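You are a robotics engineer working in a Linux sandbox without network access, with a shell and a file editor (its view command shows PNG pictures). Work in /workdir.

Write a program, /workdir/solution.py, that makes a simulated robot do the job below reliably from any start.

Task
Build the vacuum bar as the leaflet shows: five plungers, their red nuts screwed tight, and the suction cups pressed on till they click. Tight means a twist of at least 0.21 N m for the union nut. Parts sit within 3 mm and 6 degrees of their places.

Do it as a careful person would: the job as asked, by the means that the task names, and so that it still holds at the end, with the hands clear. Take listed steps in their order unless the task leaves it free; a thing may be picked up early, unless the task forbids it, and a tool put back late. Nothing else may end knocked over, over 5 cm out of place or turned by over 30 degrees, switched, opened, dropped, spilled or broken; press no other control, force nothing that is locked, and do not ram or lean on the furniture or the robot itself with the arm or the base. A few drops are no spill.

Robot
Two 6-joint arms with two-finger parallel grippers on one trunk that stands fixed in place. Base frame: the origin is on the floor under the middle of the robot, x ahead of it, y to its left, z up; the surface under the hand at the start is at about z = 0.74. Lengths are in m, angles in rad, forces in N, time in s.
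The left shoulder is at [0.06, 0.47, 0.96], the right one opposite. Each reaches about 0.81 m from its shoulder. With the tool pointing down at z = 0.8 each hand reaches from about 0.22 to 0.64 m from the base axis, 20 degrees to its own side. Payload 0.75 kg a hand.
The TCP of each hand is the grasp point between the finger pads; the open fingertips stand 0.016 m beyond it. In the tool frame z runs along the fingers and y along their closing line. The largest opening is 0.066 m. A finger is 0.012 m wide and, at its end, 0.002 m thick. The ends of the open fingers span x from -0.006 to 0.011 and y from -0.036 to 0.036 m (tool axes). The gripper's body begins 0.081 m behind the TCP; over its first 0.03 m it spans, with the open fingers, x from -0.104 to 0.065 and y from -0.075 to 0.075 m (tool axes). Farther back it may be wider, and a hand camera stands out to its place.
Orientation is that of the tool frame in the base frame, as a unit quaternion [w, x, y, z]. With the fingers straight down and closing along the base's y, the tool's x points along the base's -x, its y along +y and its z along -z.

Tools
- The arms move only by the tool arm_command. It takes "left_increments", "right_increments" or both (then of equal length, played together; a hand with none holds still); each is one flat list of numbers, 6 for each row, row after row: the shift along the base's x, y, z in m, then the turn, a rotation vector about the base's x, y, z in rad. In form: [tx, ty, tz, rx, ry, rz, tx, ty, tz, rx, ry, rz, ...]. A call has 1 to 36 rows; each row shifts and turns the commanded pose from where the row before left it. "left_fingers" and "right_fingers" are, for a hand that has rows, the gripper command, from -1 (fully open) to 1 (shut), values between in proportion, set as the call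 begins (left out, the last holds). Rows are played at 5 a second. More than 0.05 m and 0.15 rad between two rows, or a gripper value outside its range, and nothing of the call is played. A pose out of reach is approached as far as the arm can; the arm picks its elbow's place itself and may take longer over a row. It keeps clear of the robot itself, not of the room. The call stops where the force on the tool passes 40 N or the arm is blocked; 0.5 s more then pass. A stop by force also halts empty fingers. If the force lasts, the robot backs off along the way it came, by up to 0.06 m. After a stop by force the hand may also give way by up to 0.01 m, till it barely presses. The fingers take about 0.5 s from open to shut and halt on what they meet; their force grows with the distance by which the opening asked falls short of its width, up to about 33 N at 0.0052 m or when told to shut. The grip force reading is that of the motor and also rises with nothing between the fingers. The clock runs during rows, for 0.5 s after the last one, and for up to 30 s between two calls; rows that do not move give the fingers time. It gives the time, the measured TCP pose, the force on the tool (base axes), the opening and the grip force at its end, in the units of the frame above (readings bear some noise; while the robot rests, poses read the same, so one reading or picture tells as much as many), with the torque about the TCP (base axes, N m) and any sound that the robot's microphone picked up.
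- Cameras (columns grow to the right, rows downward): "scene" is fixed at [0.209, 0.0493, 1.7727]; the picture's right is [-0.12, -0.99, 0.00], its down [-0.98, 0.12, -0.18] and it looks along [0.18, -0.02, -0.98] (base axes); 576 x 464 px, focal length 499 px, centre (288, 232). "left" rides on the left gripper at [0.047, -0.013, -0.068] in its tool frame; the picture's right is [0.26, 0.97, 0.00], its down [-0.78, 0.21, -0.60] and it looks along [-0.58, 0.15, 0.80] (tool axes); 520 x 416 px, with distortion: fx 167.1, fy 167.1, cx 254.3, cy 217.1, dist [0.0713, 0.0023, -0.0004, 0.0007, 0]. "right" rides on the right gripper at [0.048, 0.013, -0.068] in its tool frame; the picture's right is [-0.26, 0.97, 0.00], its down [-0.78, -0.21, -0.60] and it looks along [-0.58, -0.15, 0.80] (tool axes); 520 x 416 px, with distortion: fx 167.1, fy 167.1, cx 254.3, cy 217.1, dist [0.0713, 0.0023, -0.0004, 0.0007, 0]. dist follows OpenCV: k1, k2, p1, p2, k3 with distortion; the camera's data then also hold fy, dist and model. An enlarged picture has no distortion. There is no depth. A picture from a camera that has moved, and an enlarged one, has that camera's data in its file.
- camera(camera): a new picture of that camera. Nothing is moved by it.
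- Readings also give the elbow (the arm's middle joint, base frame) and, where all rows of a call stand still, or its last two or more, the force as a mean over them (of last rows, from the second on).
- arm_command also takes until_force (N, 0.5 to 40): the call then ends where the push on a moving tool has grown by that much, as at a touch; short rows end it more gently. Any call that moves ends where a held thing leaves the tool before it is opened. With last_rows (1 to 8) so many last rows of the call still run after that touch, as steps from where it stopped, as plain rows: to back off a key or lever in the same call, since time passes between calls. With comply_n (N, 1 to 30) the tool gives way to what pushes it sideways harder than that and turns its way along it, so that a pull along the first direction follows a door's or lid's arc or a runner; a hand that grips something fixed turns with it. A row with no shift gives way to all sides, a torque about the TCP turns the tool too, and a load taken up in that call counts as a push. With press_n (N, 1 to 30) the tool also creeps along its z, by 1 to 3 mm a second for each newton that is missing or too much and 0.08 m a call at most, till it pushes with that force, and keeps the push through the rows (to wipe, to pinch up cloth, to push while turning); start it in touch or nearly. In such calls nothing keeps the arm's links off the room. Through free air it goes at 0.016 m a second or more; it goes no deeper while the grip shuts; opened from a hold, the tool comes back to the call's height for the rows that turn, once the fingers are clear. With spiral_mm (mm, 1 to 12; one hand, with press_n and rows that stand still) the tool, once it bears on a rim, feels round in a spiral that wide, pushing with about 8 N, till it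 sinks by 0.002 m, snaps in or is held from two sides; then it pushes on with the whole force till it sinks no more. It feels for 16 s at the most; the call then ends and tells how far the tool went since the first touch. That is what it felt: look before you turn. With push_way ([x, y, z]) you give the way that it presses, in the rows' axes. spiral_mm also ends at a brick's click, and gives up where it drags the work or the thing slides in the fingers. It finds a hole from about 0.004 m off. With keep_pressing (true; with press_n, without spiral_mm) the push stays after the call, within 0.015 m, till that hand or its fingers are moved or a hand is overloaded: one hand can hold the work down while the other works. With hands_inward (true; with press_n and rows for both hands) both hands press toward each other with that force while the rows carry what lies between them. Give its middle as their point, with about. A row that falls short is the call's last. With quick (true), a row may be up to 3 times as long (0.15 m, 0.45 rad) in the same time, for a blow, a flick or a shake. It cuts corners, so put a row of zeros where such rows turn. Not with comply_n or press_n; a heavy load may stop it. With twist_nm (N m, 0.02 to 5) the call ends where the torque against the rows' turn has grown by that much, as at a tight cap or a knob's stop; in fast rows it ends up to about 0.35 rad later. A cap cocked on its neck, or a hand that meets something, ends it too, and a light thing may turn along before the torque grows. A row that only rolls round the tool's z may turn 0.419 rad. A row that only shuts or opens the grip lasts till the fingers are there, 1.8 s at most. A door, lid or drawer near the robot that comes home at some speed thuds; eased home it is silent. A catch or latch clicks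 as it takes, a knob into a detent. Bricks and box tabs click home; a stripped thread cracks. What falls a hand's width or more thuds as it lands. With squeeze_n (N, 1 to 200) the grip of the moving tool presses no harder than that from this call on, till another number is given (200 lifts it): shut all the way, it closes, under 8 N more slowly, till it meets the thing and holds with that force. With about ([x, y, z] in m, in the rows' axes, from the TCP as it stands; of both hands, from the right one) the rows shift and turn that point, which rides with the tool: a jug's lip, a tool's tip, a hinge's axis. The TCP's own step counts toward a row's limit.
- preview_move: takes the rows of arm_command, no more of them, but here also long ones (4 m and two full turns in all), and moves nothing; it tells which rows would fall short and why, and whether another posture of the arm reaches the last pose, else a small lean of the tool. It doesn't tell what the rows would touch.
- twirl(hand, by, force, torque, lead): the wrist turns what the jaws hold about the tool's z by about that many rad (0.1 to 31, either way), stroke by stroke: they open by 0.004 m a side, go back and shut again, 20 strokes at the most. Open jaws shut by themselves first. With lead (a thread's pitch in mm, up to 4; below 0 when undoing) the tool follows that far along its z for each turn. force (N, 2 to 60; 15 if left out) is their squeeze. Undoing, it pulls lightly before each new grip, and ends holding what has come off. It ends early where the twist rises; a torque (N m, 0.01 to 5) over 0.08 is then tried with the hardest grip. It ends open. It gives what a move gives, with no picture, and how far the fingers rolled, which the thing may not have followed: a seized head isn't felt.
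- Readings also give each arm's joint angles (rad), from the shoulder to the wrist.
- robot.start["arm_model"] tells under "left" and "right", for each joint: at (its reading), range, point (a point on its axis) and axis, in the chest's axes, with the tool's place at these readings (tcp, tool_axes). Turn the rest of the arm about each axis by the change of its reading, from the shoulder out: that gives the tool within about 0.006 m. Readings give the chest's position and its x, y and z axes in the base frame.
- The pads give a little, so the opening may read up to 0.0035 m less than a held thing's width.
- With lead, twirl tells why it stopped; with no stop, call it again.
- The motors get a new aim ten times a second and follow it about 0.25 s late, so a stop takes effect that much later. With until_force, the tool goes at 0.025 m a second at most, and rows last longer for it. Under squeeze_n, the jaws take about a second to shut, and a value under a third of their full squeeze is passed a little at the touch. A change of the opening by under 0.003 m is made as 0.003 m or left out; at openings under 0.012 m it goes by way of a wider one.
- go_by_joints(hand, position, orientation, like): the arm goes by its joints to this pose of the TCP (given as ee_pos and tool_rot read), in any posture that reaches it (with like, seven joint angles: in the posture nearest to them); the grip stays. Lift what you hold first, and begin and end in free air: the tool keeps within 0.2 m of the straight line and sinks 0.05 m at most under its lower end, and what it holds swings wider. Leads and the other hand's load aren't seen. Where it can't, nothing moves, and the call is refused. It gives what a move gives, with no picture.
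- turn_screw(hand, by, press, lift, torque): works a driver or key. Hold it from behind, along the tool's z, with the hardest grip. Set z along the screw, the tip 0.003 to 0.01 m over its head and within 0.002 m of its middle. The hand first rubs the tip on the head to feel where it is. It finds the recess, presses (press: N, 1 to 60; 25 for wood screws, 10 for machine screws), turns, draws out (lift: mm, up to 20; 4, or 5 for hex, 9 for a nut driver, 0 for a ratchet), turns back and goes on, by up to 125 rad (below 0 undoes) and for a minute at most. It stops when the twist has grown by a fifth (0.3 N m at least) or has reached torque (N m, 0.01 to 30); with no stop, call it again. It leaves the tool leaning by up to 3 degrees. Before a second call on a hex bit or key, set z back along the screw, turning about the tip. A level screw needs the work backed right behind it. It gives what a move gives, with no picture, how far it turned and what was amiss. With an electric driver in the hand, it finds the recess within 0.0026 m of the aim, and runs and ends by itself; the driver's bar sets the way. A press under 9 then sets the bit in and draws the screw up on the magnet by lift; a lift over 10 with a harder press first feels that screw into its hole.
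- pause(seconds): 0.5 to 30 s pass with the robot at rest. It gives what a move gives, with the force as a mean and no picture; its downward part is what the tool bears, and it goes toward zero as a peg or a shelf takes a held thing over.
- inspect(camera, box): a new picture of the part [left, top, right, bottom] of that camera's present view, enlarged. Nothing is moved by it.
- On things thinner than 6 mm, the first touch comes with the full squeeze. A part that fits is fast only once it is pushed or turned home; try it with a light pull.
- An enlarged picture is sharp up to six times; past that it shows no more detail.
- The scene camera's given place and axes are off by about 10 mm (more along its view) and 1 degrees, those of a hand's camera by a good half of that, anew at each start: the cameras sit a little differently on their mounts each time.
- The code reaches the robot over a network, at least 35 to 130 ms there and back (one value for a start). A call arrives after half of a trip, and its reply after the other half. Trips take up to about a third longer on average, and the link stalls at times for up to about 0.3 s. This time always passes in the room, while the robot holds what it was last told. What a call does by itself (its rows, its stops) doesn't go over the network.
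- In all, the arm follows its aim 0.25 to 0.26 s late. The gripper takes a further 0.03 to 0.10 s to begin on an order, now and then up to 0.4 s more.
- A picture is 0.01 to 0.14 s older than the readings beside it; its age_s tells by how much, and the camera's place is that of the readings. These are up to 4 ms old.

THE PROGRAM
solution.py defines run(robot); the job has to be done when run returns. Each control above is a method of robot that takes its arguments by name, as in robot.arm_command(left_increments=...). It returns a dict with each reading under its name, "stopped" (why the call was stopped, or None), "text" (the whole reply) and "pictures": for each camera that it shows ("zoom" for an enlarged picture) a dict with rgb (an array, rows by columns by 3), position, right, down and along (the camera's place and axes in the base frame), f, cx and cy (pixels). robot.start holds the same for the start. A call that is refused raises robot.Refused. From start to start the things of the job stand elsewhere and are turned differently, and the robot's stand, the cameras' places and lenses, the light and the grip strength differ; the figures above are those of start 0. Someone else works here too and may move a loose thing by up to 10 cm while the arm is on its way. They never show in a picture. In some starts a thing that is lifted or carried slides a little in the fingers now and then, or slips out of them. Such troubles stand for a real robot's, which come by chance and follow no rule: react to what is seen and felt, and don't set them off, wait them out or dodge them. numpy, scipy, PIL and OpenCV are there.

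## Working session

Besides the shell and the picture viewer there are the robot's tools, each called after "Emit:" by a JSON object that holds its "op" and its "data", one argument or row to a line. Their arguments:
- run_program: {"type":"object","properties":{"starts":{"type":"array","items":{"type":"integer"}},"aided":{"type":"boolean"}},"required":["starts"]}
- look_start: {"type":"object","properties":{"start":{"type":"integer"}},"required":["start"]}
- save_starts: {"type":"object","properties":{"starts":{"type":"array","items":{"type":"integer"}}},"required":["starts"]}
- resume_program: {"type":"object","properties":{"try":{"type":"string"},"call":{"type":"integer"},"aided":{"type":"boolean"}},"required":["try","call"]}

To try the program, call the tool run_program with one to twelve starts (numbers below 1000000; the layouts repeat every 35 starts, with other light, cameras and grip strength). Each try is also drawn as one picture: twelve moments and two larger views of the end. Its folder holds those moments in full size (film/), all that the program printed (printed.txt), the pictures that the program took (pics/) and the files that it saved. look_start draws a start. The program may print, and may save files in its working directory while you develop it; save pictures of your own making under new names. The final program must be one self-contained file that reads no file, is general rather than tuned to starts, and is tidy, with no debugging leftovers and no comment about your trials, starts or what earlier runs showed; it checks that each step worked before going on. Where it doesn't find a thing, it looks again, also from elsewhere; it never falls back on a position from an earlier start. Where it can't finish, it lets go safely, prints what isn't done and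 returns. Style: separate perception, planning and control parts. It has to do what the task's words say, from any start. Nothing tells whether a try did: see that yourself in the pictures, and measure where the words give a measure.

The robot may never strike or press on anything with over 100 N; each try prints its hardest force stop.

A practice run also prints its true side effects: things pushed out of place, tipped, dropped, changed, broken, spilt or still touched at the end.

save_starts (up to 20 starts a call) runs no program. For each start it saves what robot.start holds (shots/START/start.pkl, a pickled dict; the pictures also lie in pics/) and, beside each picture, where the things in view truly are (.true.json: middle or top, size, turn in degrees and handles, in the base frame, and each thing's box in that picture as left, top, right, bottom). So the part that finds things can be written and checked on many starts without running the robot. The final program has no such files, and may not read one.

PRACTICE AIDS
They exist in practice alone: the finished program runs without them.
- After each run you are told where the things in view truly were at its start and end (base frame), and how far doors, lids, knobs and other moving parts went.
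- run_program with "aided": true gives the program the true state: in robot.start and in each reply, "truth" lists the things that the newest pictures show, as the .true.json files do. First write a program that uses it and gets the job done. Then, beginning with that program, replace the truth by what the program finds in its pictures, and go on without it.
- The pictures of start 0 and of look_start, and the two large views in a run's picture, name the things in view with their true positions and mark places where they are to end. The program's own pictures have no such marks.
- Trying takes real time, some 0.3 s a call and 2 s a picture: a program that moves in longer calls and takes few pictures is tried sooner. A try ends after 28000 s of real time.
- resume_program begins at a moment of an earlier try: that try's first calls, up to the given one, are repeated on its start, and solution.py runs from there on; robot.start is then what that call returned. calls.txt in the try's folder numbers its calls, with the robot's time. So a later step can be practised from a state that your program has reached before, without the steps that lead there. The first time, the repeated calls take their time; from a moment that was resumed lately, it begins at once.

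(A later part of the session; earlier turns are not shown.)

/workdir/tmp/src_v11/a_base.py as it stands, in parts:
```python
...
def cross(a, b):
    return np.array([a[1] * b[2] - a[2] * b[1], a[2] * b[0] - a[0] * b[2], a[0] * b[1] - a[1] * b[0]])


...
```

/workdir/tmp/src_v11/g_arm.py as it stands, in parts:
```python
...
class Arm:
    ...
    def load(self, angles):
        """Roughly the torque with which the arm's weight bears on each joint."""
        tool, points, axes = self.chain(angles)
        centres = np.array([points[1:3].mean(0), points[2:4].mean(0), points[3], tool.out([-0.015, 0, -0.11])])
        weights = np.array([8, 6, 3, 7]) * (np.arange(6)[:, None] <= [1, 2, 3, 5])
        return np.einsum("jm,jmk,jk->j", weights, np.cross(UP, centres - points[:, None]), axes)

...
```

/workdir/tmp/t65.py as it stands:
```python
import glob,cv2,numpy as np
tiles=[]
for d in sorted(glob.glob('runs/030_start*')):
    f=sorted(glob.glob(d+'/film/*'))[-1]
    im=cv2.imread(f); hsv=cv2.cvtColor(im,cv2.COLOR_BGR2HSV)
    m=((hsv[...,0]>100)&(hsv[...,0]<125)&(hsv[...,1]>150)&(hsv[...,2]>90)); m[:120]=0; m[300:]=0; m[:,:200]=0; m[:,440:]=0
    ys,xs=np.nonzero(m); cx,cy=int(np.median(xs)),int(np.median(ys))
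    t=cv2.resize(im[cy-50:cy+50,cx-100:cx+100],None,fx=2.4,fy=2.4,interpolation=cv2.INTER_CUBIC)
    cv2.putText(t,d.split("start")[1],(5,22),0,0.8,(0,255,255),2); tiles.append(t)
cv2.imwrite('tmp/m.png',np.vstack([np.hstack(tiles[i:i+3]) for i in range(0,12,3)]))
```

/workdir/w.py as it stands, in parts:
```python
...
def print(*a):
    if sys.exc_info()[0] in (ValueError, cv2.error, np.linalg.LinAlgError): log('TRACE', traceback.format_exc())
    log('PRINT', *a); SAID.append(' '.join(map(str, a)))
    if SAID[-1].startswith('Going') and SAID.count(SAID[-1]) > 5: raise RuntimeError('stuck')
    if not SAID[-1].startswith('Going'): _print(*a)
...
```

Emit:
{"op": "run_program", "data": {
  "starts": [67,149,150,151,152,153,154,155,156,157,158,159]
}}

```text
start 67: the program ran to its end; ended at 1031 s after 753 calls; force stops 0; side effects: none; picture: runs/032_start67/film.png
truly, at the start (base frame, m): vacuum bar middle [0.473, -0.079, 0.773], turned -95.0 degrees; spring plunger middle [0.316, -0.077, 0.769], turned 130.0 degrees; spring plunger middle [0.289, 0.06, 0.769], turned 127.0 degrees; spring plunger middle [0.699, 0.174, 0.769], turned -148.0 degrees; spring plunger middle [0.696, 0.241, 0.769], turned -144.0 degrees; spring plunger middle [0.643, 0.023, 0.769], turned -34.0 degrees; union nut middle [0.617, -0.114, 0.747], turned 29.0 degrees; suction cup middle [0.62, -0.393, 0.752], turned -1.0 degrees; union nut middle [0.391, -0.387, 0.747], turned 151.0 degrees; suction cup middle [0.357, -0.241, 0.752], turned -142.0 degrees; union nut middle [0.304, 0.189, 0.747], turned -77.0 degrees; suction cup middle [0.612, -0.342, 0.752], turned -7.0 degrees; union nut middle [0.452, -0.305, 0.747], turned -30.0 degrees; suction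 cup middle [0.627, -0.273, 0.752], turned 35.0 degrees; union nut middle [0.37, -0.327, 0.747], turned 80.0 degrees; suction cup middle [0.362, -0.16, 0.752], turned -10.0 degrees
truly, at the end (base frame, m): vacuum bar middle [0.47, -0.081, 0.773], turned -95.0 degrees; spring plunger middle [0.458, -0.221, 0.819], turned 109.0 degrees; spring plunger middle [0.464, -0.151, 0.819], turned 102.0 degrees; union nut middle [0.477, -0.012, 0.807], turned 38.0 degrees; suction cup middle [0.476, -0.012, 0.853], turned -11.0 degrees; union nut middle [0.458, -0.221, 0.807], turned 157.0 degrees; suction cup middle [0.458, -0.221, 0.853], turned -142.0 degrees; union nut middle [0.483, 0.058, 0.807], turned -157.0 degrees; suction cup middle [0.471, -0.082, 0.853], turned 23.0 degrees; union nut middle [0.47, -0.081, 0.807], turned -84.0 degrees; suction cup middle [0.483, 0.058, 0.853], turned 106.0 degrees; union nut middle [0.464, -0.151, 0.807], turned 72.0 degrees; suction cup middle [0.464, -0.151, 0.853], turned -27.0 degrees
The nut on socket 4 is tight; the twist read up to 0.47 N m.
The nut on socket 5 is tight; the twist read up to 0.32 N m.
The nut on socket 2 is tight; the twist read up to 0.40 N m.
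The nut on socket 1 is tight; the twist read up to 0.46 N m.
The nut on socket 3 is tight; the twist read up to 0.41 N m.
Done: all plungers are in, their nuts tight and their cups on.

start 149: the program ran to its end; ended at 1642 s after 1237 calls; force stops 0; side effects: none; picture: runs/032_start149/film.png
truly, at the start (base frame, m): vacuum bar middle [0.529, 0.101, 0.773], turned 103.0 degrees; spring plunger middle [0.624, 0.384, 0.769], turned 72.0 degrees; spring plunger middle [0.36, -0.036, 0.769], turned -135.0 degrees; spring plunger middle [0.383, 0.452, 0.769], turned -130.0 degrees; spring plunger middle [0.393, 0.285, 0.769], turned -178.0 degrees; spring plunger middle [0.53, 0.414, 0.769], turned 153.0 degrees; union nut middle [0.384, 0.239, 0.747], turned -145.0 degrees; suction cup middle [0.572, -0.155, 0.752], turned 8.0 degrees; union nut middle [0.326, 0.431, 0.747], turned -30.0 degrees; suction cup middle [0.308, 0.026, 0.752], turned -131.0 degrees; union nut middle [0.31, 0.261, 0.747], turned -72.0 degrees; suction cup middle [0.336, -0.129, 0.752], turned -14.0 degrees; union nut middle [0.332, 0.159, 0.747], turned -12.0 degrees; suction cup middle [0.323, -0.219, 0.752], turned 139.0 degrees; union nut middle [0.499, -0.151, 0.747], turned 160.0 degrees; suction cup middle [0.521, -0.223, 0.752], turned -53.0 degrees
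truly, at the end (base frame, m): vacuum bar middle [0.527, 0.106, 0.773], turned 101.0 degrees; spring plunger middle [0.54, 0.037, 0.819], turned 67.0 degrees; spring plunger middle [0.501, 0.244, 0.819], turned -172.0 degrees; spring plunger middle [0.527, 0.106, 0.819], turned 123.0 degrees; union nut middle [0.527, 0.106, 0.807], turned -175.0 degrees; suction cup middle [0.501, 0.244, 0.853], turned 87.0 degrees; union nut middle [0.514, 0.175, 0.807], turned -72.0 degrees; suction cup middle [0.515, 0.175, 0.852], turned -95.0 degrees; union nut middle [0.501, 0.244, 0.807], turned -83.0 degrees; suction cup middle [0.54, 0.037, 0.853], turned 11.0 degrees; union nut middle [0.54, 0.037, 0.807], turned 22.0 degrees; suction cup middle [0.527, 0.106, 0.852], turned -175.0 degrees; union nut middle [0.553, -0.031, 0.807], turned 84.0 degrees; suction cup middle [0.553, -0.031, 0.852], turned -83.0 degrees; plunger holder middle [0.468, 0.353, 0.748], turned -90.0 degrees
The nut on socket 1 is tight; the twist read up to 0.38 N m.
The nut on socket 2 is tight; the twist read up to 0.35 N m.
The nut on socket 3 is tight; the twist read up to 0.50 N m.
Going on after: a nut isn't where it was
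The nut on socket 5 is tight; the twist read up to 0.50 N m.
The nut on socket 4 is tight; the twist read up to 0.55 N m.
Done: all plungers are in, their nuts tight and their cups on.

start 150: the program ran to its end; ended at 1247 s after 855 calls; force stops 0; side effects: none; picture: runs/032_start150/film.png
truly, at the start (base frame, m): vacuum bar middle [0.483, 0.084, 0.773], turned -89.0 degrees; spring plunger middle [0.306, 0.089, 0.769], turned 85.0 degrees; spring plunger middle [0.367, 0.426, 0.769], turned 10.0 degrees; spring plunger middle [0.316, 0.01, 0.769], turned 163.0 degrees; spring plunger middle [0.712, 0.421, 0.769], turned -82.0 degrees; spring plunger middle [0.379, 0.259, 0.769], turned -44.0 degrees; union nut middle [0.58, 0.059, 0.747], turned 161.0 degrees; suction cup middle [0.354, -0.238, 0.752], turned -46.0 degrees; union nut middle [0.604, 0.267, 0.747], turned 36.0 degrees; suction cup middle [0.391, -0.038, 0.752], turned 148.0 degrees; union nut middle [0.52, -0.158, 0.747], turned 160.0 degrees; suction cup middle [0.592, -0.034, 0.752], turned 166.0 degrees; union nut middle [0.596, -0.093, 0.747], turned -49.0 degrees; suction cup middle [0.468, -0.14, 0.752], turned 86.0 degrees; union nut middle [0.324, -0.043, 0.747], turned 112.0 degrees; suction cup middle [0.652, -0.197, 0.752], turned -155.0 degrees
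truly, at the end (base frame, m): vacuum bar middle [0.481, 0.088, 0.773], turned -90.0 degrees; spring plunger middle [0.481, 0.088, 0.819], turned 99.0 degrees; spring plunger middle [0.483, -0.052, 0.819], turned 138.0 degrees; spring plunger middle [0.482, 0.018, 0.819], turned -122.0 degrees; spring plunger middle [0.48, 0.228, 0.819], turned -51.0 degrees; union nut middle [0.481, 0.088, 0.807], turned 150.0 degrees; suction cup middle [0.483, -0.052, 0.853], turned -102.0 degrees; union nut middle [0.48, 0.228, 0.807], turned -36.0 degrees; suction cup middle [0.48, 0.228, 0.852], turned -177.0 degrees; union nut middle [0.482, -0.052, 0.807], turned -165.0 degrees; suction cup middle [0.481, 0.158, 0.852], turned -147.0 degrees; union nut middle [0.482, 0.018, 0.807], turned -72.0 degrees; suction cup middle [0.482, 0.018, 0.852], turned 61.0 degrees; union nut middle [0.481, 0.158, 0.807], turned 105.0 degrees; suction cup middle [0.481, 0.088, 0.853], turned -156.0 degrees; plunger holder middle [0.468, 0.353, 0.748], turned -90.0 degrees
The nut on socket 2 is tight; the twist read up to 0.48 N m.
The nut on socket 1 is tight; the twist read up to 0.55 N m.
The nut on socket 4 is tight; the twist read up to 0.43 N m.
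The nut on socket 5 is tight; the twist read up to 0.52 N m.
Going on after: a nut isn't where it was
The nut on socket 3 is tight; the twist read up to 0.55 N m.
Done: all plungers are in, their nuts tight and their cups on.

start 151: the program ran to its end; ended at 1147 s after 812 calls; force stops 0; side effects: none; picture: runs/032_start151/film.png
truly, at the start (base frame, m): vacuum bar middle [0.467, 0.058, 0.773], turned 87.0 degrees; spring plunger middle [0.377, 0.226, 0.769], turned 136.0 degrees; spring plunger middle [0.606, 0.219, 0.769], turned -64.0 degrees; spring plunger middle [0.292, 0.064, 0.769], turned 92.0 degrees; spring plunger middle [0.692, 0.243, 0.769], turned -31.0 degrees; spring plunger middle [0.661, 0.343, 0.769], turned 85.0 degrees; union nut middle [0.622, 0.117, 0.747], turned -73.0 degrees; suction cup middle [0.287, -0.267, 0.752], turned 28.0 degrees; union nut middle [0.609, -0.041, 0.747], turned 5.0 degrees; suction cup middle [0.326, -0.176, 0.752], turned 95.0 degrees; union nut middle [0.366, 0.161, 0.747], turned 94.0 degrees; suction cup middle [0.535, -0.263, 0.752], turned -60.0 degrees; union nut middle [0.596, -0.128, 0.747], turned 53.0 degrees; suction cup middle [0.317, -0.003, 0.752], turned 180.0 degrees; union nut middle [0.584, 0.047, 0.747], turned -153.0 degrees; suction cup middle [0.454, -0.263, 0.752], turned -76.0 degrees
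truly, at the end (base frame, m): vacuum bar middle [0.463, 0.06, 0.773], turned 88.0 degrees; spring plunger middle [0.466, 0.13, 0.819], turned 141.0 degrees; spring plunger middle [0.458, -0.08, 0.819], turned 48.0 degrees; spring plunger middle [0.46, -0.01, 0.819], turned -63.0 degrees; spring plunger middle [0.464, 0.06, 0.819], turned 49.0 degrees; union nut middle [0.466, 0.13, 0.807], turned -90.0 degrees; suction cup middle [0.458, -0.08, 0.853], turned 64.0 degrees; union nut middle [0.463, 0.06, 0.807], turned 7.0 degrees; suction cup middle [0.466, 0.13, 0.853], turned 96.0 degrees; union nut middle [0.469, 0.2, 0.807], turned 88.0 degrees; suction cup middle [0.464, 0.06, 0.853], turned 19.0 degrees; union nut middle [0.458, -0.08, 0.807], turned 18.0 degrees; suction cup middle [0.468, 0.2, 0.853], turned -141.0 degrees; union nut middle [0.461, -0.01, 0.807], turned 13.0 degrees; suction cup middle [0.46, -0.01, 0.852], turned -6.0 degrees; plunger holder middle [0.468, 0.303, 0.748], turned -90.0 degrees
The nut on socket 5 is tight; the twist read up to 0.56 N m.
The nut on socket 1 is tight; the twist read up to 0.45 N m.
Going on after: the left arm stopped: stopped in row 5 (left hand): the held thing left the tool; the commanded pose is now the measured one
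The nut on socket 2 is tight; the twist read up to 0.50 N m.
Going on after: a nut isn't where it was
The nut on socket 4 is tight; the twist read up to 0.46 N m.
The nut on socket 3 is tight; the twist read up to 0.50 N m.
Done: all plungers are in, their nuts tight and their cups on.

start 152: the program ran to its end; ended at 1184 s after 829 calls; force stops 0; side effects: none; picture: runs/032_start152/film.png
truly, at the start (base frame, m): vacuum bar middle [0.487, -0.02, 0.773], turned 88.0 degrees; spring plunger middle [0.394, -0.091, 0.769], turned 27.0 degrees; spring plunger middle [0.324, 0.143, 0.769], turned -44.0 degrees; spring plunger middle [0.661, 0.139, 0.769], turned -18.0 degrees; spring plunger middle [0.599, 0.26, 0.769], turned 8.0 degrees; spring plunger middle [0.297, 0.217, 0.769], turned 62.0 degrees; union nut middle [0.363, -0.207, 0.747], turned -110.0 degrees; suction cup middle [0.584, -0.334, 0.752], turned -117.0 degrees; union nut middle [0.514, -0.242, 0.747], turned -126.0 degrees; suction cup middle [0.491, -0.316, 0.752], turned -110.0 degrees; union nut middle [0.389, 0.022, 0.747], turned 29.0 degrees; suction cup middle [0.439, -0.246, 0.752], turned -97.0 degrees; union nut middle [0.338, -0.07, 0.747], turned 122.0 degrees; suction cup middle [0.297, -0.276, 0.752], turned -51.0 degrees; union nut middle [0.577, -0.134, 0.747], turned -27.0 degrees; suction cup middle [0.577, 0.014, 0.752], turned -115.0 degrees
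truly, at the end (base frame, m): vacuum bar middle [0.484, -0.021, 0.773], turned 88.0 degrees; spring plunger middle [0.479, -0.161, 0.819], turned 6.0 degrees; spring plunger middle [0.482, -0.091, 0.819], turned -53.0 degrees; union nut middle [0.48, -0.161, 0.807], turned -126.0 degrees; suction cup middle [0.484, -0.021, 0.853], turned -101.0 degrees; union nut middle [0.482, -0.091, 0.807], turned -175.0 degrees; suction cup middle [0.487, 0.049, 0.853], turned 36.0 degrees; union nut middle [0.489, 0.119, 0.807], turned 23.0 degrees; suction cup middle [0.482, -0.091, 0.852], turned -97.0 degrees; union nut middle [0.487, 0.049, 0.807], turned 113.0 degrees; suction cup middle [0.479, -0.161, 0.852], turned -52.0 degrees; union nut middle [0.484, -0.021, 0.807], turned -72.0 degrees; suction cup middle [0.49, 0.118, 0.853], turned -125.0 degrees
The nut on socket 3 is tight; the twist read up to 0.59 N m.
The nut on socket 4 is tight; the twist read up to 0.59 N m.
The nut on socket 2 is tight; the twist read up to 0.47 N m.
The nut on socket 5 is tight; the twist read up to 0.52 N m.
The nut on socket 1 is tight; the twist read up to 0.53 N m.
Going on after: a cup isn't where it was
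Done: all plungers are in, their nuts tight and their cups on.

start 153: the program ran to its end; ended at 1428 s after 964 calls; force stops 0; side effects: none; picture: runs/032_start153/film.png
truly, at the start (base frame, m): vacuum bar middle [0.515, 0.118, 0.773], turned -90.0 degrees; spring plunger middle [0.501, 0.342, 0.769], turned -104.0 degrees; spring plunger middle [0.331, 0.169, 0.769], turned -73.0 degrees; spring plunger middle [0.423, 0.315, 0.769], turned 85.0 degrees; spring plunger middle [0.344, 0.47, 0.769], turned -149.0 degrees; spring plunger middle [0.412, 0.465, 0.769], turned 17.0 degrees; union nut middle [0.386, 0.175, 0.747], turned 103.0 degrees; suction cup middle [0.436, 0.176, 0.752], turned 168.0 degrees; union nut middle [0.352, 0.269, 0.747], turned 14.0 degrees; suction cup middle [0.696, -0.194, 0.752], turned -118.0 degrees; union nut middle [0.605, 0.208, 0.747], turned 5.0 degrees; suction cup middle [0.614, 0.113, 0.752], turned -41.0 degrees; union nut middle [0.506, -0.11, 0.747], turned -30.0 degrees; suction cup middle [0.33, -0.024, 0.752], turned 11.0 degrees; union nut middle [0.656, -0.124, 0.747], turned 171.0 degrees; suction cup middle [0.404, -0.089, 0.752], turned 34.0 degrees
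truly, at the end (base frame, m): vacuum bar middle [0.513, 0.119, 0.773], turned -91.0 degrees; spring plunger middle [0.512, 0.049, 0.819], turned -99.0 degrees; spring plunger middle [0.511, -0.02, 0.819], turned -99.0 degrees; spring plunger middle [0.513, 0.119, 0.819], turned 43.0 degrees; spring plunger middle [0.514, 0.189, 0.819], turned 168.0 degrees; spring plunger middle [0.516, 0.259, 0.819], turned -16.0 degrees; union nut middle [0.516, 0.259, 0.807], turned 81.0 degrees; suction cup middle [0.516, 0.259, 0.852], turned -75.0 degrees; union nut middle [0.515, 0.189, 0.807], turned -26.0 degrees; suction cup middle [0.511, -0.02, 0.852], turned -99.0 degrees; union nut middle [0.513, 0.119, 0.807], turned -17.0 degrees; suction cup middle [0.513, 0.119, 0.853], turned -38.0 degrees; union nut middle [0.511, -0.021, 0.807], turned -67.0 degrees; suction cup middle [0.514, 0.189, 0.853], turned 1.0 degrees; union nut middle [0.512, 0.049, 0.807], turned -157.0 degrees; suction cup middle [0.512, 0.049, 0.852], turned 60.0 degrees
The nut on socket 1 is tight; the twist read up to 0.33 N m.
The nut on socket 3 is tight; the twist read up to 0.42 N m.
The nut on socket 2 is tight; the twist read up to 0.31 N m.
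The nut on socket 5 is tight; the twist read up to 0.43 N m.
The nut on socket 4 is tight; the twist read up to 0.46 N m.
Done: all plungers are in, their nuts tight and their cups on.

start 154: the program ran to its end; ended at 1171 s after 842 calls; force stops 0; side effects: none; picture: runs/032_start154/film.png
truly, at the start (base frame, m): vacuum bar middle [0.5, 0.229, 0.773], turned -89.0 degrees; spring plunger middle [0.352, 0.353, 0.769], turned 143.0 degrees; spring plunger middle [0.58, 0.258, 0.769], turned 49.0 degrees; spring plunger middle [0.624, 0.228, 0.769], turned -32.0 degrees; spring plunger middle [0.638, 0.457, 0.769], turned 114.0 degrees; spring plunger middle [0.624, 0.565, 0.769], turned -134.0 degrees; union nut middle [0.353, 0.231, 0.747], turned 44.0 degrees; suction cup middle [0.578, -0.163, 0.752], turned 163.0 degrees; union nut middle [0.344, 0.564, 0.747], turned 111.0 degrees; suction cup middle [0.509, -0.056, 0.752], turned 15.0 degrees; union nut middle [0.412, 0.271, 0.747], turned -111.0 degrees; suction cup middle [0.62, 0.04, 0.752], turned 32.0 degrees; union nut middle [0.361, 0.15, 0.747], turned -30.0 degrees; suction cup middle [0.441, -0.054, 0.752], turned 103.0 degrees; union nut middle [0.352, -0.077, 0.747], turned 10.0 degrees; suction cup middle [0.3, -0.003, 0.752], turned 131.0 degrees
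truly, at the end (base frame, m): vacuum bar middle [0.497, 0.229, 0.773], turned -91.0 degrees; spring plunger middle [0.496, 0.159, 0.819], turned -3.0 degrees; spring plunger middle [0.494, 0.089, 0.819], turned -46.0 degrees; spring plunger middle [0.497, 0.229, 0.819], turned 180.0 degrees; union nut middle [0.5, 0.369, 0.807], turned 40.0 degrees; suction cup middle [0.5, 0.369, 0.853], turned -121.0 degrees; union nut middle [0.499, 0.299, 0.807], turned 55.0 degrees; suction cup middle [0.495, 0.089, 0.852], turned 14.0 degrees; union nut middle [0.497, 0.229, 0.807], turned 176.0 degrees; suction cup middle [0.497, 0.229, 0.852], turned 3.0 degrees; union nut middle [0.496, 0.159, 0.807], turned -50.0 degrees; suction cup middle [0.496, 0.159, 0.853], turned 122.0 degrees; union nut middle [0.495, 0.089, 0.807], turned 5.0 degrees; suction cup middle [0.499, 0.299, 0.853], turned -179.0 degrees; plunger holder middle [0.468, 0.453, 0.748], turned -90.0 degrees
The nut on socket 1 is tight; the twist read up to 0.54 N m.
The nut on socket 2 is tight; the twist read up to 0.61 N m.
The nut on socket 5 is tight; the twist read up to 0.48 N m.
The nut on socket 4 is tight; the twist read up to 0.52 N m.
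The nut on socket 3 is tight; the twist read up to 0.40 N m.
Going on after: a cup wouldn't go on
Done: all plungers are in, their nuts tight and their cups on.

start 155: the program ran to its end; ended at 1076 s after 788 calls; force stops 0; side effects: none; picture: runs/032_start155/film.png
truly, at the start (base frame, m): vacuum bar middle [0.463, 0.019, 0.773], turned -90.0 degrees; spring plunger middle [0.324, 0.167, 0.769], turned 166.0 degrees; spring plunger middle [0.549, 0.09, 0.769], turned 4.0 degrees; spring plunger middle [0.374, 0.006, 0.769], turned -36.0 degrees; spring plunger middle [0.302, 0.259, 0.769], turned 12.0 degrees; spring plunger middle [0.664, 0.158, 0.769], turned 83.0 degrees; union nut middle [0.315, 0.006, 0.747], turned -172.0 degrees; suction cup middle [0.498, -0.298, 0.752], turned -114.0 degrees; union nut middle [0.579, -0.209, 0.747], turned 62.0 degrees; suction cup middle [0.303, -0.114, 0.752], turned 30.0 degrees; union nut middle [0.366, -0.222, 0.747], turned 120.0 degrees; suction cup middle [0.416, -0.306, 0.752], turned 53.0 degrees; union nut middle [0.371, 0.122, 0.747], turned 99.0 degrees; suction cup middle [0.637, -0.187, 0.752], turned 165.0 degrees; union nut middle [0.554, 0.021, 0.747], turned -30.0 degrees; suction cup middle [0.69, -0.315, 0.752], turned -134.0 degrees
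truly, at the end (base frame, m): vacuum bar middle [0.462, 0.019, 0.773], turned -90.0 degrees; spring plunger middle [0.463, 0.159, 0.819], turned -180.0 degrees; spring plunger middle [0.462, -0.121, 0.819], turned -68.0 degrees; spring plunger middle [0.462, 0.089, 0.819], turned 17.0 degrees; spring plunger middle [0.463, -0.051, 0.819], turned 51.0 degrees; union nut middle [0.462, 0.019, 0.807], turned -178.0 degrees; suction cup middle [0.463, -0.051, 0.852], turned -95.0 degrees; union nut middle [0.462, -0.051, 0.807], turned -29.0 degrees; suction cup middle [0.463, 0.159, 0.852], turned 56.0 degrees; union nut middle [0.462, -0.121, 0.807], turned 44.0 degrees; suction cup middle [0.462, -0.121, 0.852], turned 73.0 degrees; union nut middle [0.463, 0.159, 0.807], turned 76.0 degrees; suction cup middle [0.462, 0.019, 0.852], turned -168.0 degrees; union nut middle [0.463, 0.089, 0.807], turned -15.0 degrees; suction cup middle [0.463, 0.089, 0.853], turned -119.0 degrees; plunger holder middle [0.468, 0.253, 0.748], turned -90.0 degrees
The nut on socket 3 is tight; the twist read up to 0.49 N m.
The nut on socket 2 is tight; the twist read up to 0.55 N m.
Going on after: a nut isn't where it was
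The nut on socket 1 is tight; the twist read up to 0.51 N m.
The nut on socket 4 is tight; the twist read up to 0.47 N m.
The nut on socket 5 is tight; the twist read up to 0.42 N m.
Done: all plungers are in, their nuts tight and their cups on.

start 156: the program ran to its end; ended at 1259 s after 863 calls; force stops 0; side effects: none; picture: runs/032_start156/film.png
truly, at the start (base frame, m): vacuum bar middle [0.485, 0.037, 0.773], turned -91.0 degrees; spring plunger middle [0.671, 0.283, 0.769], turned -141.0 degrees; spring plunger middle [0.601, 0.157, 0.769], turned -117.0 degrees; spring plunger middle [0.292, 0.312, 0.769], turned -50.0 degrees; spring plunger middle [0.307, 0.156, 0.769], turned 145.0 degrees; spring plunger middle [0.57, 0.08, 0.769], turned 118.0 degrees; union nut middle [0.352, -0.036, 0.747], turned -62.0 degrees; suction cup middle [0.644, -0.252, 0.752], turned 91.0 degrees; union nut middle [0.389, 0.186, 0.747], turned -41.0 degrees; suction cup middle [0.502, -0.197, 0.752], turned -158.0 degrees; union nut middle [0.595, 0.029, 0.747], turned -76.0 degrees; suction cup middle [0.351, 0.023, 0.752], turned 17.0 degrees; union nut middle [0.37, 0.099, 0.747], turned -165.0 degrees; suction cup middle [0.581, -0.157, 0.752], turned -86.0 degrees; union nut middle [0.288, 0.098, 0.747], turned -162.0 degrees; suction cup middle [0.363, -0.225, 0.752], turned -67.0 degrees
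truly, at the end (base frame, m): vacuum bar middle [0.482, 0.038, 0.773], turned -92.0 degrees; spring plunger middle [0.485, 0.108, 0.819], turned -162.0 degrees; spring plunger middle [0.483, 0.038, 0.819], turned -134.0 degrees; spring plunger middle [0.487, 0.178, 0.819], turned -58.0 degrees; spring plunger middle [0.476, -0.102, 0.819], turned 99.0 degrees; union nut middle [0.482, 0.038, 0.807], turned -85.0 degrees; suction cup middle [0.483, 0.038, 0.852], turned 135.0 degrees; union nut middle [0.487, 0.178, 0.807], turned -116.0 degrees; suction cup middle [0.476, -0.102, 0.852], turned -145.0 degrees; union nut middle [0.477, -0.102, 0.807], turned 52.0 degrees; suction cup middle [0.485, 0.108, 0.853], turned 29.0 degrees; union nut middle [0.485, 0.108, 0.807], turned 159.0 degrees; suction cup middle [0.487, 0.178, 0.853], turned -26.0 degrees; plunger holder middle [0.468, 0.303, 0.748], turned -90.0 degrees
The nut on socket 2 is tight; the twist read up to 0.44 N m.
The nut on socket 3 is tight; the twist read up to 0.35 N m.
Going on after: the right arm stopped: stopped in row 5 (right hand): the held thing left the tool; the commanded pose is now the measured one
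The nut on socket 5 is tight; the twist read up to 0.38 N m.
The nut on socket 4 is tight; the twist read up to 0.43 N m.
The nut on socket 1 is tight; the twist read up to 0.42 N m.
Done: all plungers are in, their nuts tight and their cups on.

start 157: the program ran to its end; ended at 1090 s after 754 calls; force stops 0; side effects: none; picture: runs/032_start157/film.png
truly, at the start (base frame, m): vacuum bar middle [0.438, -0.072, 0.773], turned -90.0 degrees; spring plunger middle [0.282, -0.032, 0.769], turned -137.0 degrees; spring plunger middle [0.57, -0.05, 0.769], turned 178.0 degrees; spring plunger middle [0.309, 0.272, 0.769], turned 168.0 degrees; spring plunger middle [0.418, 0.143, 0.769], turned -121.0 degrees; spring plunger middle [0.619, 0.076, 0.769], turned -16.0 degrees; union nut middle [0.257, -0.235, 0.747], turned -78.0 degrees; suction cup middle [0.386, -0.349, 0.752], turned -43.0 degrees; union nut middle [0.245, -0.128, 0.747], turned 101.0 degrees; suction cup middle [0.343, -0.099, 0.752], turned -159.0 degrees; union nut middle [0.335, 0.103, 0.747], turned 90.0 degrees; suction cup middle [0.518, -0.013, 0.752], turned -80.0 degrees; union nut middle [0.601, -0.169, 0.747], turned 8.0 degrees; suction cup middle [0.532, -0.256, 0.752], turned -167.0 degrees; union nut middle [0.585, -0.352, 0.747], turned 100.0 degrees; suction cup middle [0.358, -0.154, 0.752], turned 162.0 degrees
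truly, at the end (base frame, m): vacuum bar middle [0.434, -0.074, 0.773], turned -92.0 degrees; spring plunger middle [0.43, -0.214, 0.819], turned -166.0 degrees; spring plunger middle [0.433, -0.145, 0.819], turned -149.0 degrees; spring plunger middle [0.437, -0.005, 0.819], turned -118.0 degrees; spring plunger middle [0.434, -0.074, 0.819], turned -38.0 degrees; union nut middle [0.43, -0.214, 0.807], turned -123.0 degrees; suction cup middle [0.43, -0.214, 0.852], turned -32.0 degrees; union nut middle [0.434, -0.074, 0.807], turned 62.0 degrees; suction cup middle [0.433, -0.145, 0.852], turned 166.0 degrees; union nut middle [0.439, 0.065, 0.807], turned 9.0 degrees; suction cup middle [0.438, 0.066, 0.852], turned -45.0 degrees; union nut middle [0.437, -0.005, 0.807], turned 10.0 degrees; suction cup middle [0.437, -0.005, 0.853], turned -141.0 degrees; union nut middle [0.432, -0.144, 0.807], turned 113.0 degrees; suction cup middle [0.434, -0.074, 0.852], turned 59.0 degrees
The nut on socket 4 is tight; the twist read up to 0.45 N m.
The nut on socket 2 is tight; the twist read up to 0.50 N m.
The nut on socket 5 is tight; the twist read up to 0.46 N m.
Going on after: a nut isn't where it was
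The nut on socket 3 is tight; the twist read up to 0.49 N m.
The nut on socket 1 is tight; the twist read up to 0.46 N m.
Done: all plungers are in, their nuts tight and their cups on.

start 158: the program ran to its end; ended at 1021 s after 739 calls; force stops 0; side effects: none; picture: runs/032_start158/film.png
truly, at the start (base frame, m): vacuum bar middle [0.44, 0.01, 0.773], turned -90.0 degrees; spring plunger middle [0.333, 0.181, 0.769], turned 44.0 degrees; spring plunger middle [0.312, 0.134, 0.769], turned 158.0 degrees; spring plunger middle [0.332, 0.364, 0.769], turned -20.0 degrees; spring plunger middle [0.595, 0.228, 0.769], turned 148.0 degrees; spring plunger middle [0.556, 0.159, 0.769], turned -32.0 degrees; union nut middle [0.343, 0.072, 0.747], turned -165.0 degrees; suction cup middle [0.35, 0.01, 0.752], turned 152.0 degrees; union nut middle [0.34, 0.236, 0.747], turned -2.0 degrees; suction cup middle [0.299, -0.2, 0.752], turned -67.0 degrees; union nut middle [0.541, 0.018, 0.747], turned 157.0 degrees; suction cup middle [0.568, -0.093, 0.752], turned -64.0 degrees; union nut middle [0.35, -0.136, 0.747], turned 78.0 degrees; suction cup middle [0.475, -0.281, 0.752], turned -94.0 degrees; union nut middle [0.543, 0.098, 0.747], turned -172.0 degrees; suction cup middle [0.271, -0.272, 0.752], turned 57.0 degrees
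truly, at the end (base frame, m): vacuum bar middle [0.436, 0.007, 0.773], turned -93.0 degrees; spring plunger middle [0.44, 0.077, 0.819], turned 61.0 degrees; spring plunger middle [0.429, -0.132, 0.819], turned 134.0 degrees; spring plunger middle [0.432, -0.062, 0.819], turned 138.0 degrees; spring plunger middle [0.436, 0.007, 0.819], turned -42.0 degrees; union nut middle [0.443, 0.147, 0.807], turned -121.0 degrees; suction cup middle [0.444, 0.147, 0.853], turned -124.0 degrees; union nut middle [0.44, 0.077, 0.807], turned -12.0 degrees; suction cup middle [0.43, -0.132, 0.853], turned -82.0 degrees; union nut middle [0.433, -0.063, 0.807], turned 132.0 degrees; suction cup middle [0.44, 0.077, 0.853], turned -49.0 degrees; union nut middle [0.429, -0.132, 0.807], turned 70.0 degrees; suction cup middle [0.436, 0.008, 0.852], turned -114.0 degrees; union nut middle [0.436, 0.007, 0.807], turned 152.0 degrees; suction cup middle [0.432, -0.062, 0.853], turned 91.0 degrees; plunger holder middle [0.418, 0.303, 0.748], turned -90.0 degrees
The nut on socket 3 is tight; the twist read up to 0.54 N m.
The nut on socket 5 is tight; the twist read up to 0.31 N m.
The nut on socket 1 is tight; the twist read up to 0.54 N m.
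The nut on socket 4 is tight; the twist read up to 0.44 N m.
The nut on socket 2 is tight; the twist read up to 0.44 N m.
Done: all plungers are in, their nuts tight and their cups on.

start 159: the program ran to its end; ended at 1357 s after 902 calls; force stops 0; side effects: none; picture: runs/032_start159/film.png
truly, at the start (base frame, m): vacuum bar middle [0.542, 0.133, 0.773], turned -97.0 degrees; spring plunger middle [0.352, 0.084, 0.769], turned -46.0 degrees; spring plunger middle [0.293, 0.25, 0.769], turned 0.0 degrees; spring plunger middle [0.335, 0.479, 0.769], turned 71.0 degrees; spring plunger middle [0.38, 0.328, 0.769], turned 85.0 degrees; spring plunger middle [0.648, 0.296, 0.769], turned -134.0 degrees; union nut middle [0.281, 0.117, 0.747], turned 89.0 degrees; suction cup middle [0.407, -0.17, 0.752], turned -154.0 degrees; union nut middle [0.325, 0.298, 0.747], turned 144.0 degrees; suction cup middle [0.327, 0.032, 0.752], turned 142.0 degrees; union nut middle [0.407, 0.145, 0.747], turned -175.0 degrees; suction cup middle [0.31, -0.086, 0.752], turned 109.0 degrees; union nut middle [0.428, 0.271, 0.747], turned 85.0 degrees; suction cup middle [0.317, -0.215, 0.752], turned -22.0 degrees; union nut middle [0.364, -0.072, 0.747], turned 64.0 degrees; suction cup middle [0.55, -0.111, 0.752], turned 80.0 degrees
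truly, at the end (base frame, m): vacuum bar middle [0.54, 0.132, 0.773], turned -98.0 degrees; spring plunger middle [0.551, 0.201, 0.819], turned -22.0 degrees; spring plunger middle [0.561, 0.27, 0.819], turned 44.0 degrees; spring plunger middle [0.54, 0.132, 0.819], turned 128.0 degrees; spring plunger middle [0.53, 0.062, 0.819], turned -158.0 degrees; union nut middle [0.52, -0.007, 0.807], turned 60.0 degrees; suction cup middle [0.551, 0.201, 0.852], turned -97.0 degrees; union nut middle [0.561, 0.27, 0.807], turned 161.0 degrees; suction cup middle [0.561, 0.27, 0.852], turned 177.0 degrees; union nut middle [0.54, 0.132, 0.807], turned -162.0 degrees; suction cup middle [0.53, 0.062, 0.852], turned 138.0 degrees; union nut middle [0.55, 0.201, 0.807], turned 39.0 degrees; suction cup middle [0.54, 0.132, 0.852], turned 25.0 degrees; union nut middle [0.53, 0.062, 0.807], turned 2.0 degrees; suction cup middle [0.52, -0.006, 0.853], turned 109.0 degrees; plunger holder middle [0.468, 0.403, 0.748], turned -90.0 degrees
The nut on socket 1 is tight; the twist read up to 0.29 N m.
The nut on socket 2 is tight; the twist read up to 0.51 N m.
The nut on socket 3 is tight; the twist read up to 0.50 N m.
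The nut on socket 4 is tight; the twist read up to 0.52 N m.
The nut on socket 5 is tight; the twist read up to 0.61 N m.
Done: all plungers are in, their nuts tight and their cups on.
```

```bash
cd /workdir; sed -i 's/030_start/032_start/; s/fx=2.4,fy=2.4/fx=2,fy=2/' tmp/t65.py; python3 tmp/t65.py; cp tmp/m.png tmp/m1.png; python3 - <<'E'
import glob,cv2,numpy as np
fs=sorted(glob.glob('runs/032_start156/pics/*.png'),key=lambda f:int(f.split('/')[-1].split('_')[0]))
wide=[f for f in fs if 'zoom' not in f]
t=[]
for f in wide[-3:]:
    im=cv2.imread(f)[::-1,::-1].copy(); cv2.putText(im,f.split("/")[-1][:-4],(5,22),0,0.7,(0,255,255),2); t.append(im)
cv2.imwrite('tmp/m.png',np.hstack(t))
E
```

```text
(no output)
```

View /workdir/tmp/m1.png

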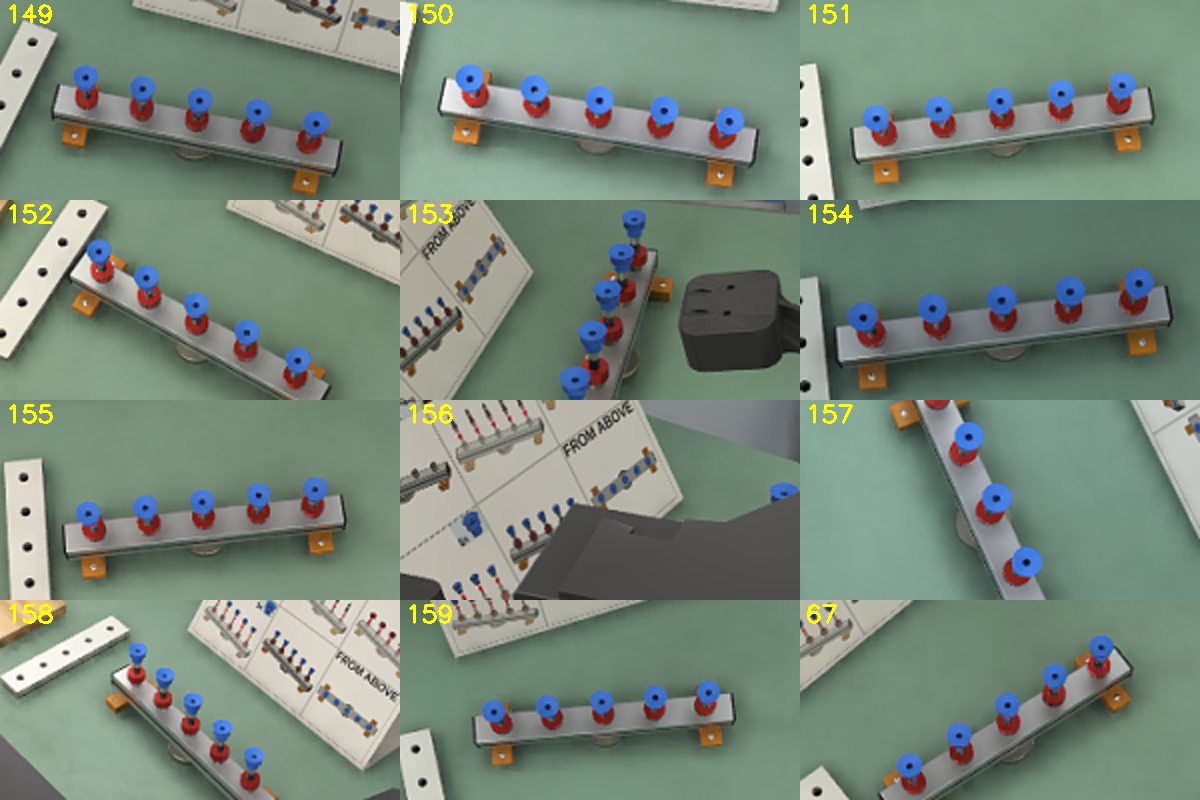

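View /workdir/tmp/m.png

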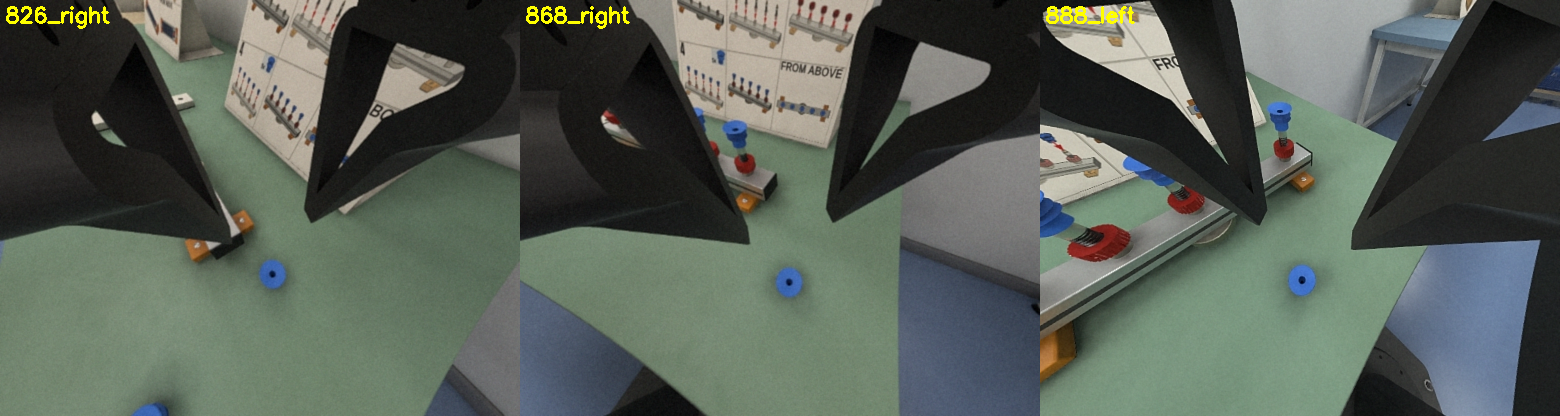

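```bash
cd /workdir; python3 - <<'E'
import glob,cv2,numpy as np,json
def pics(s): return sorted(glob.glob(f'runs/032_start{s}/pics/*.png'),key=lambda f:int(f.split('/')[-1].split('_')[0]))
def aims(f,p):
    j=json.load(open(f[:-4]+'.json')); d=np.array(p)-j['position']; return np.linalg.norm(np.cross(d,j['along'])),np.linalg.norm(d)
def tile(f,s):
    im=cv2.resize(cv2.imread(f),(250,200),interpolation=cv2.INTER_AREA)[::-1,::-1].copy(); cv2.putText(im,f'{s} '+f.split("/")[-1][:-9],(5,18),0,0.55,(0,255,255),2); return im
near=[f for f in pics(156) if 'zoom' in f and aims(f,[0.479,-0.032,0.845])[0]<0.025 and aims(f,[0.479,-0.032,0.845])[1]<0.13]
t=[tile(near[-1],156)]
fs=pics(154); num=lambda f:int(f.split('/')[-1].split('_')[0])
wide=[num(f) for f in fs if 'zoom' not in f]; print(wide[-9:])
a,b=max(zip(wide[-8:],wide[-7:]+[num(fs[-1])]),key=lambda p:(p[1]-p[0])*(p[0]>wide[-8]))
sel=[f for f in fs if a<num(f)<b and 'zoom' in f]; print(a,b,len(sel))
sel=[sel[i] for i in np.unique(np.linspace(2,len(sel)-1,14).astype(int))]
t+=[tile(f,154) for f in sel]; t+=[np.zeros_like(t[0])]*(-len(t)%5)
cv2.imwrite('tmp/m.png',np.vstack([np.hstack(t[i:i+5]) for i in range(0,len(t),5)]))
E
```

```text
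[693, 723, 753, 772, 802, 864, 866, 868, 871]
802 864 22
```

View /workdir/tmp/m.png

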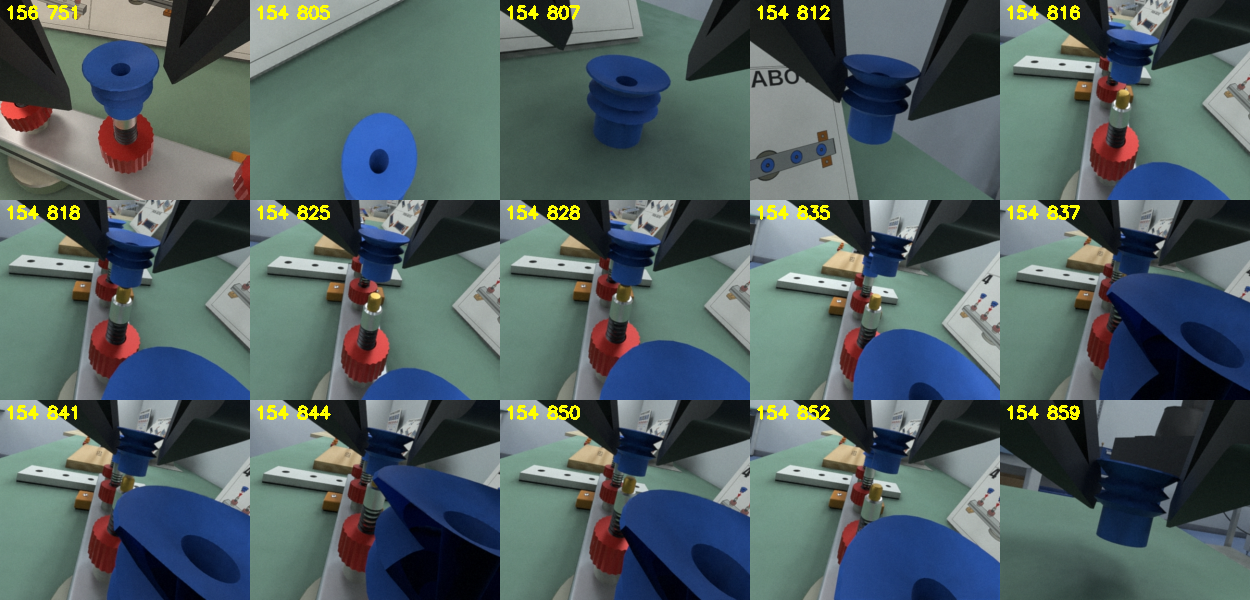

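```bash
cd /workdir && cmp solution.py tmp/solution_v11.py && echo same && python -c "import ast,sys; ast.parse(open('solution.py').read()); print('parses')" && wc -l solution.py && grep -nE "truth|open\(|pickle|imwrite|np\.load|np\.save" solution.py | head
```

```text
same
parses
2539 solution.py
```

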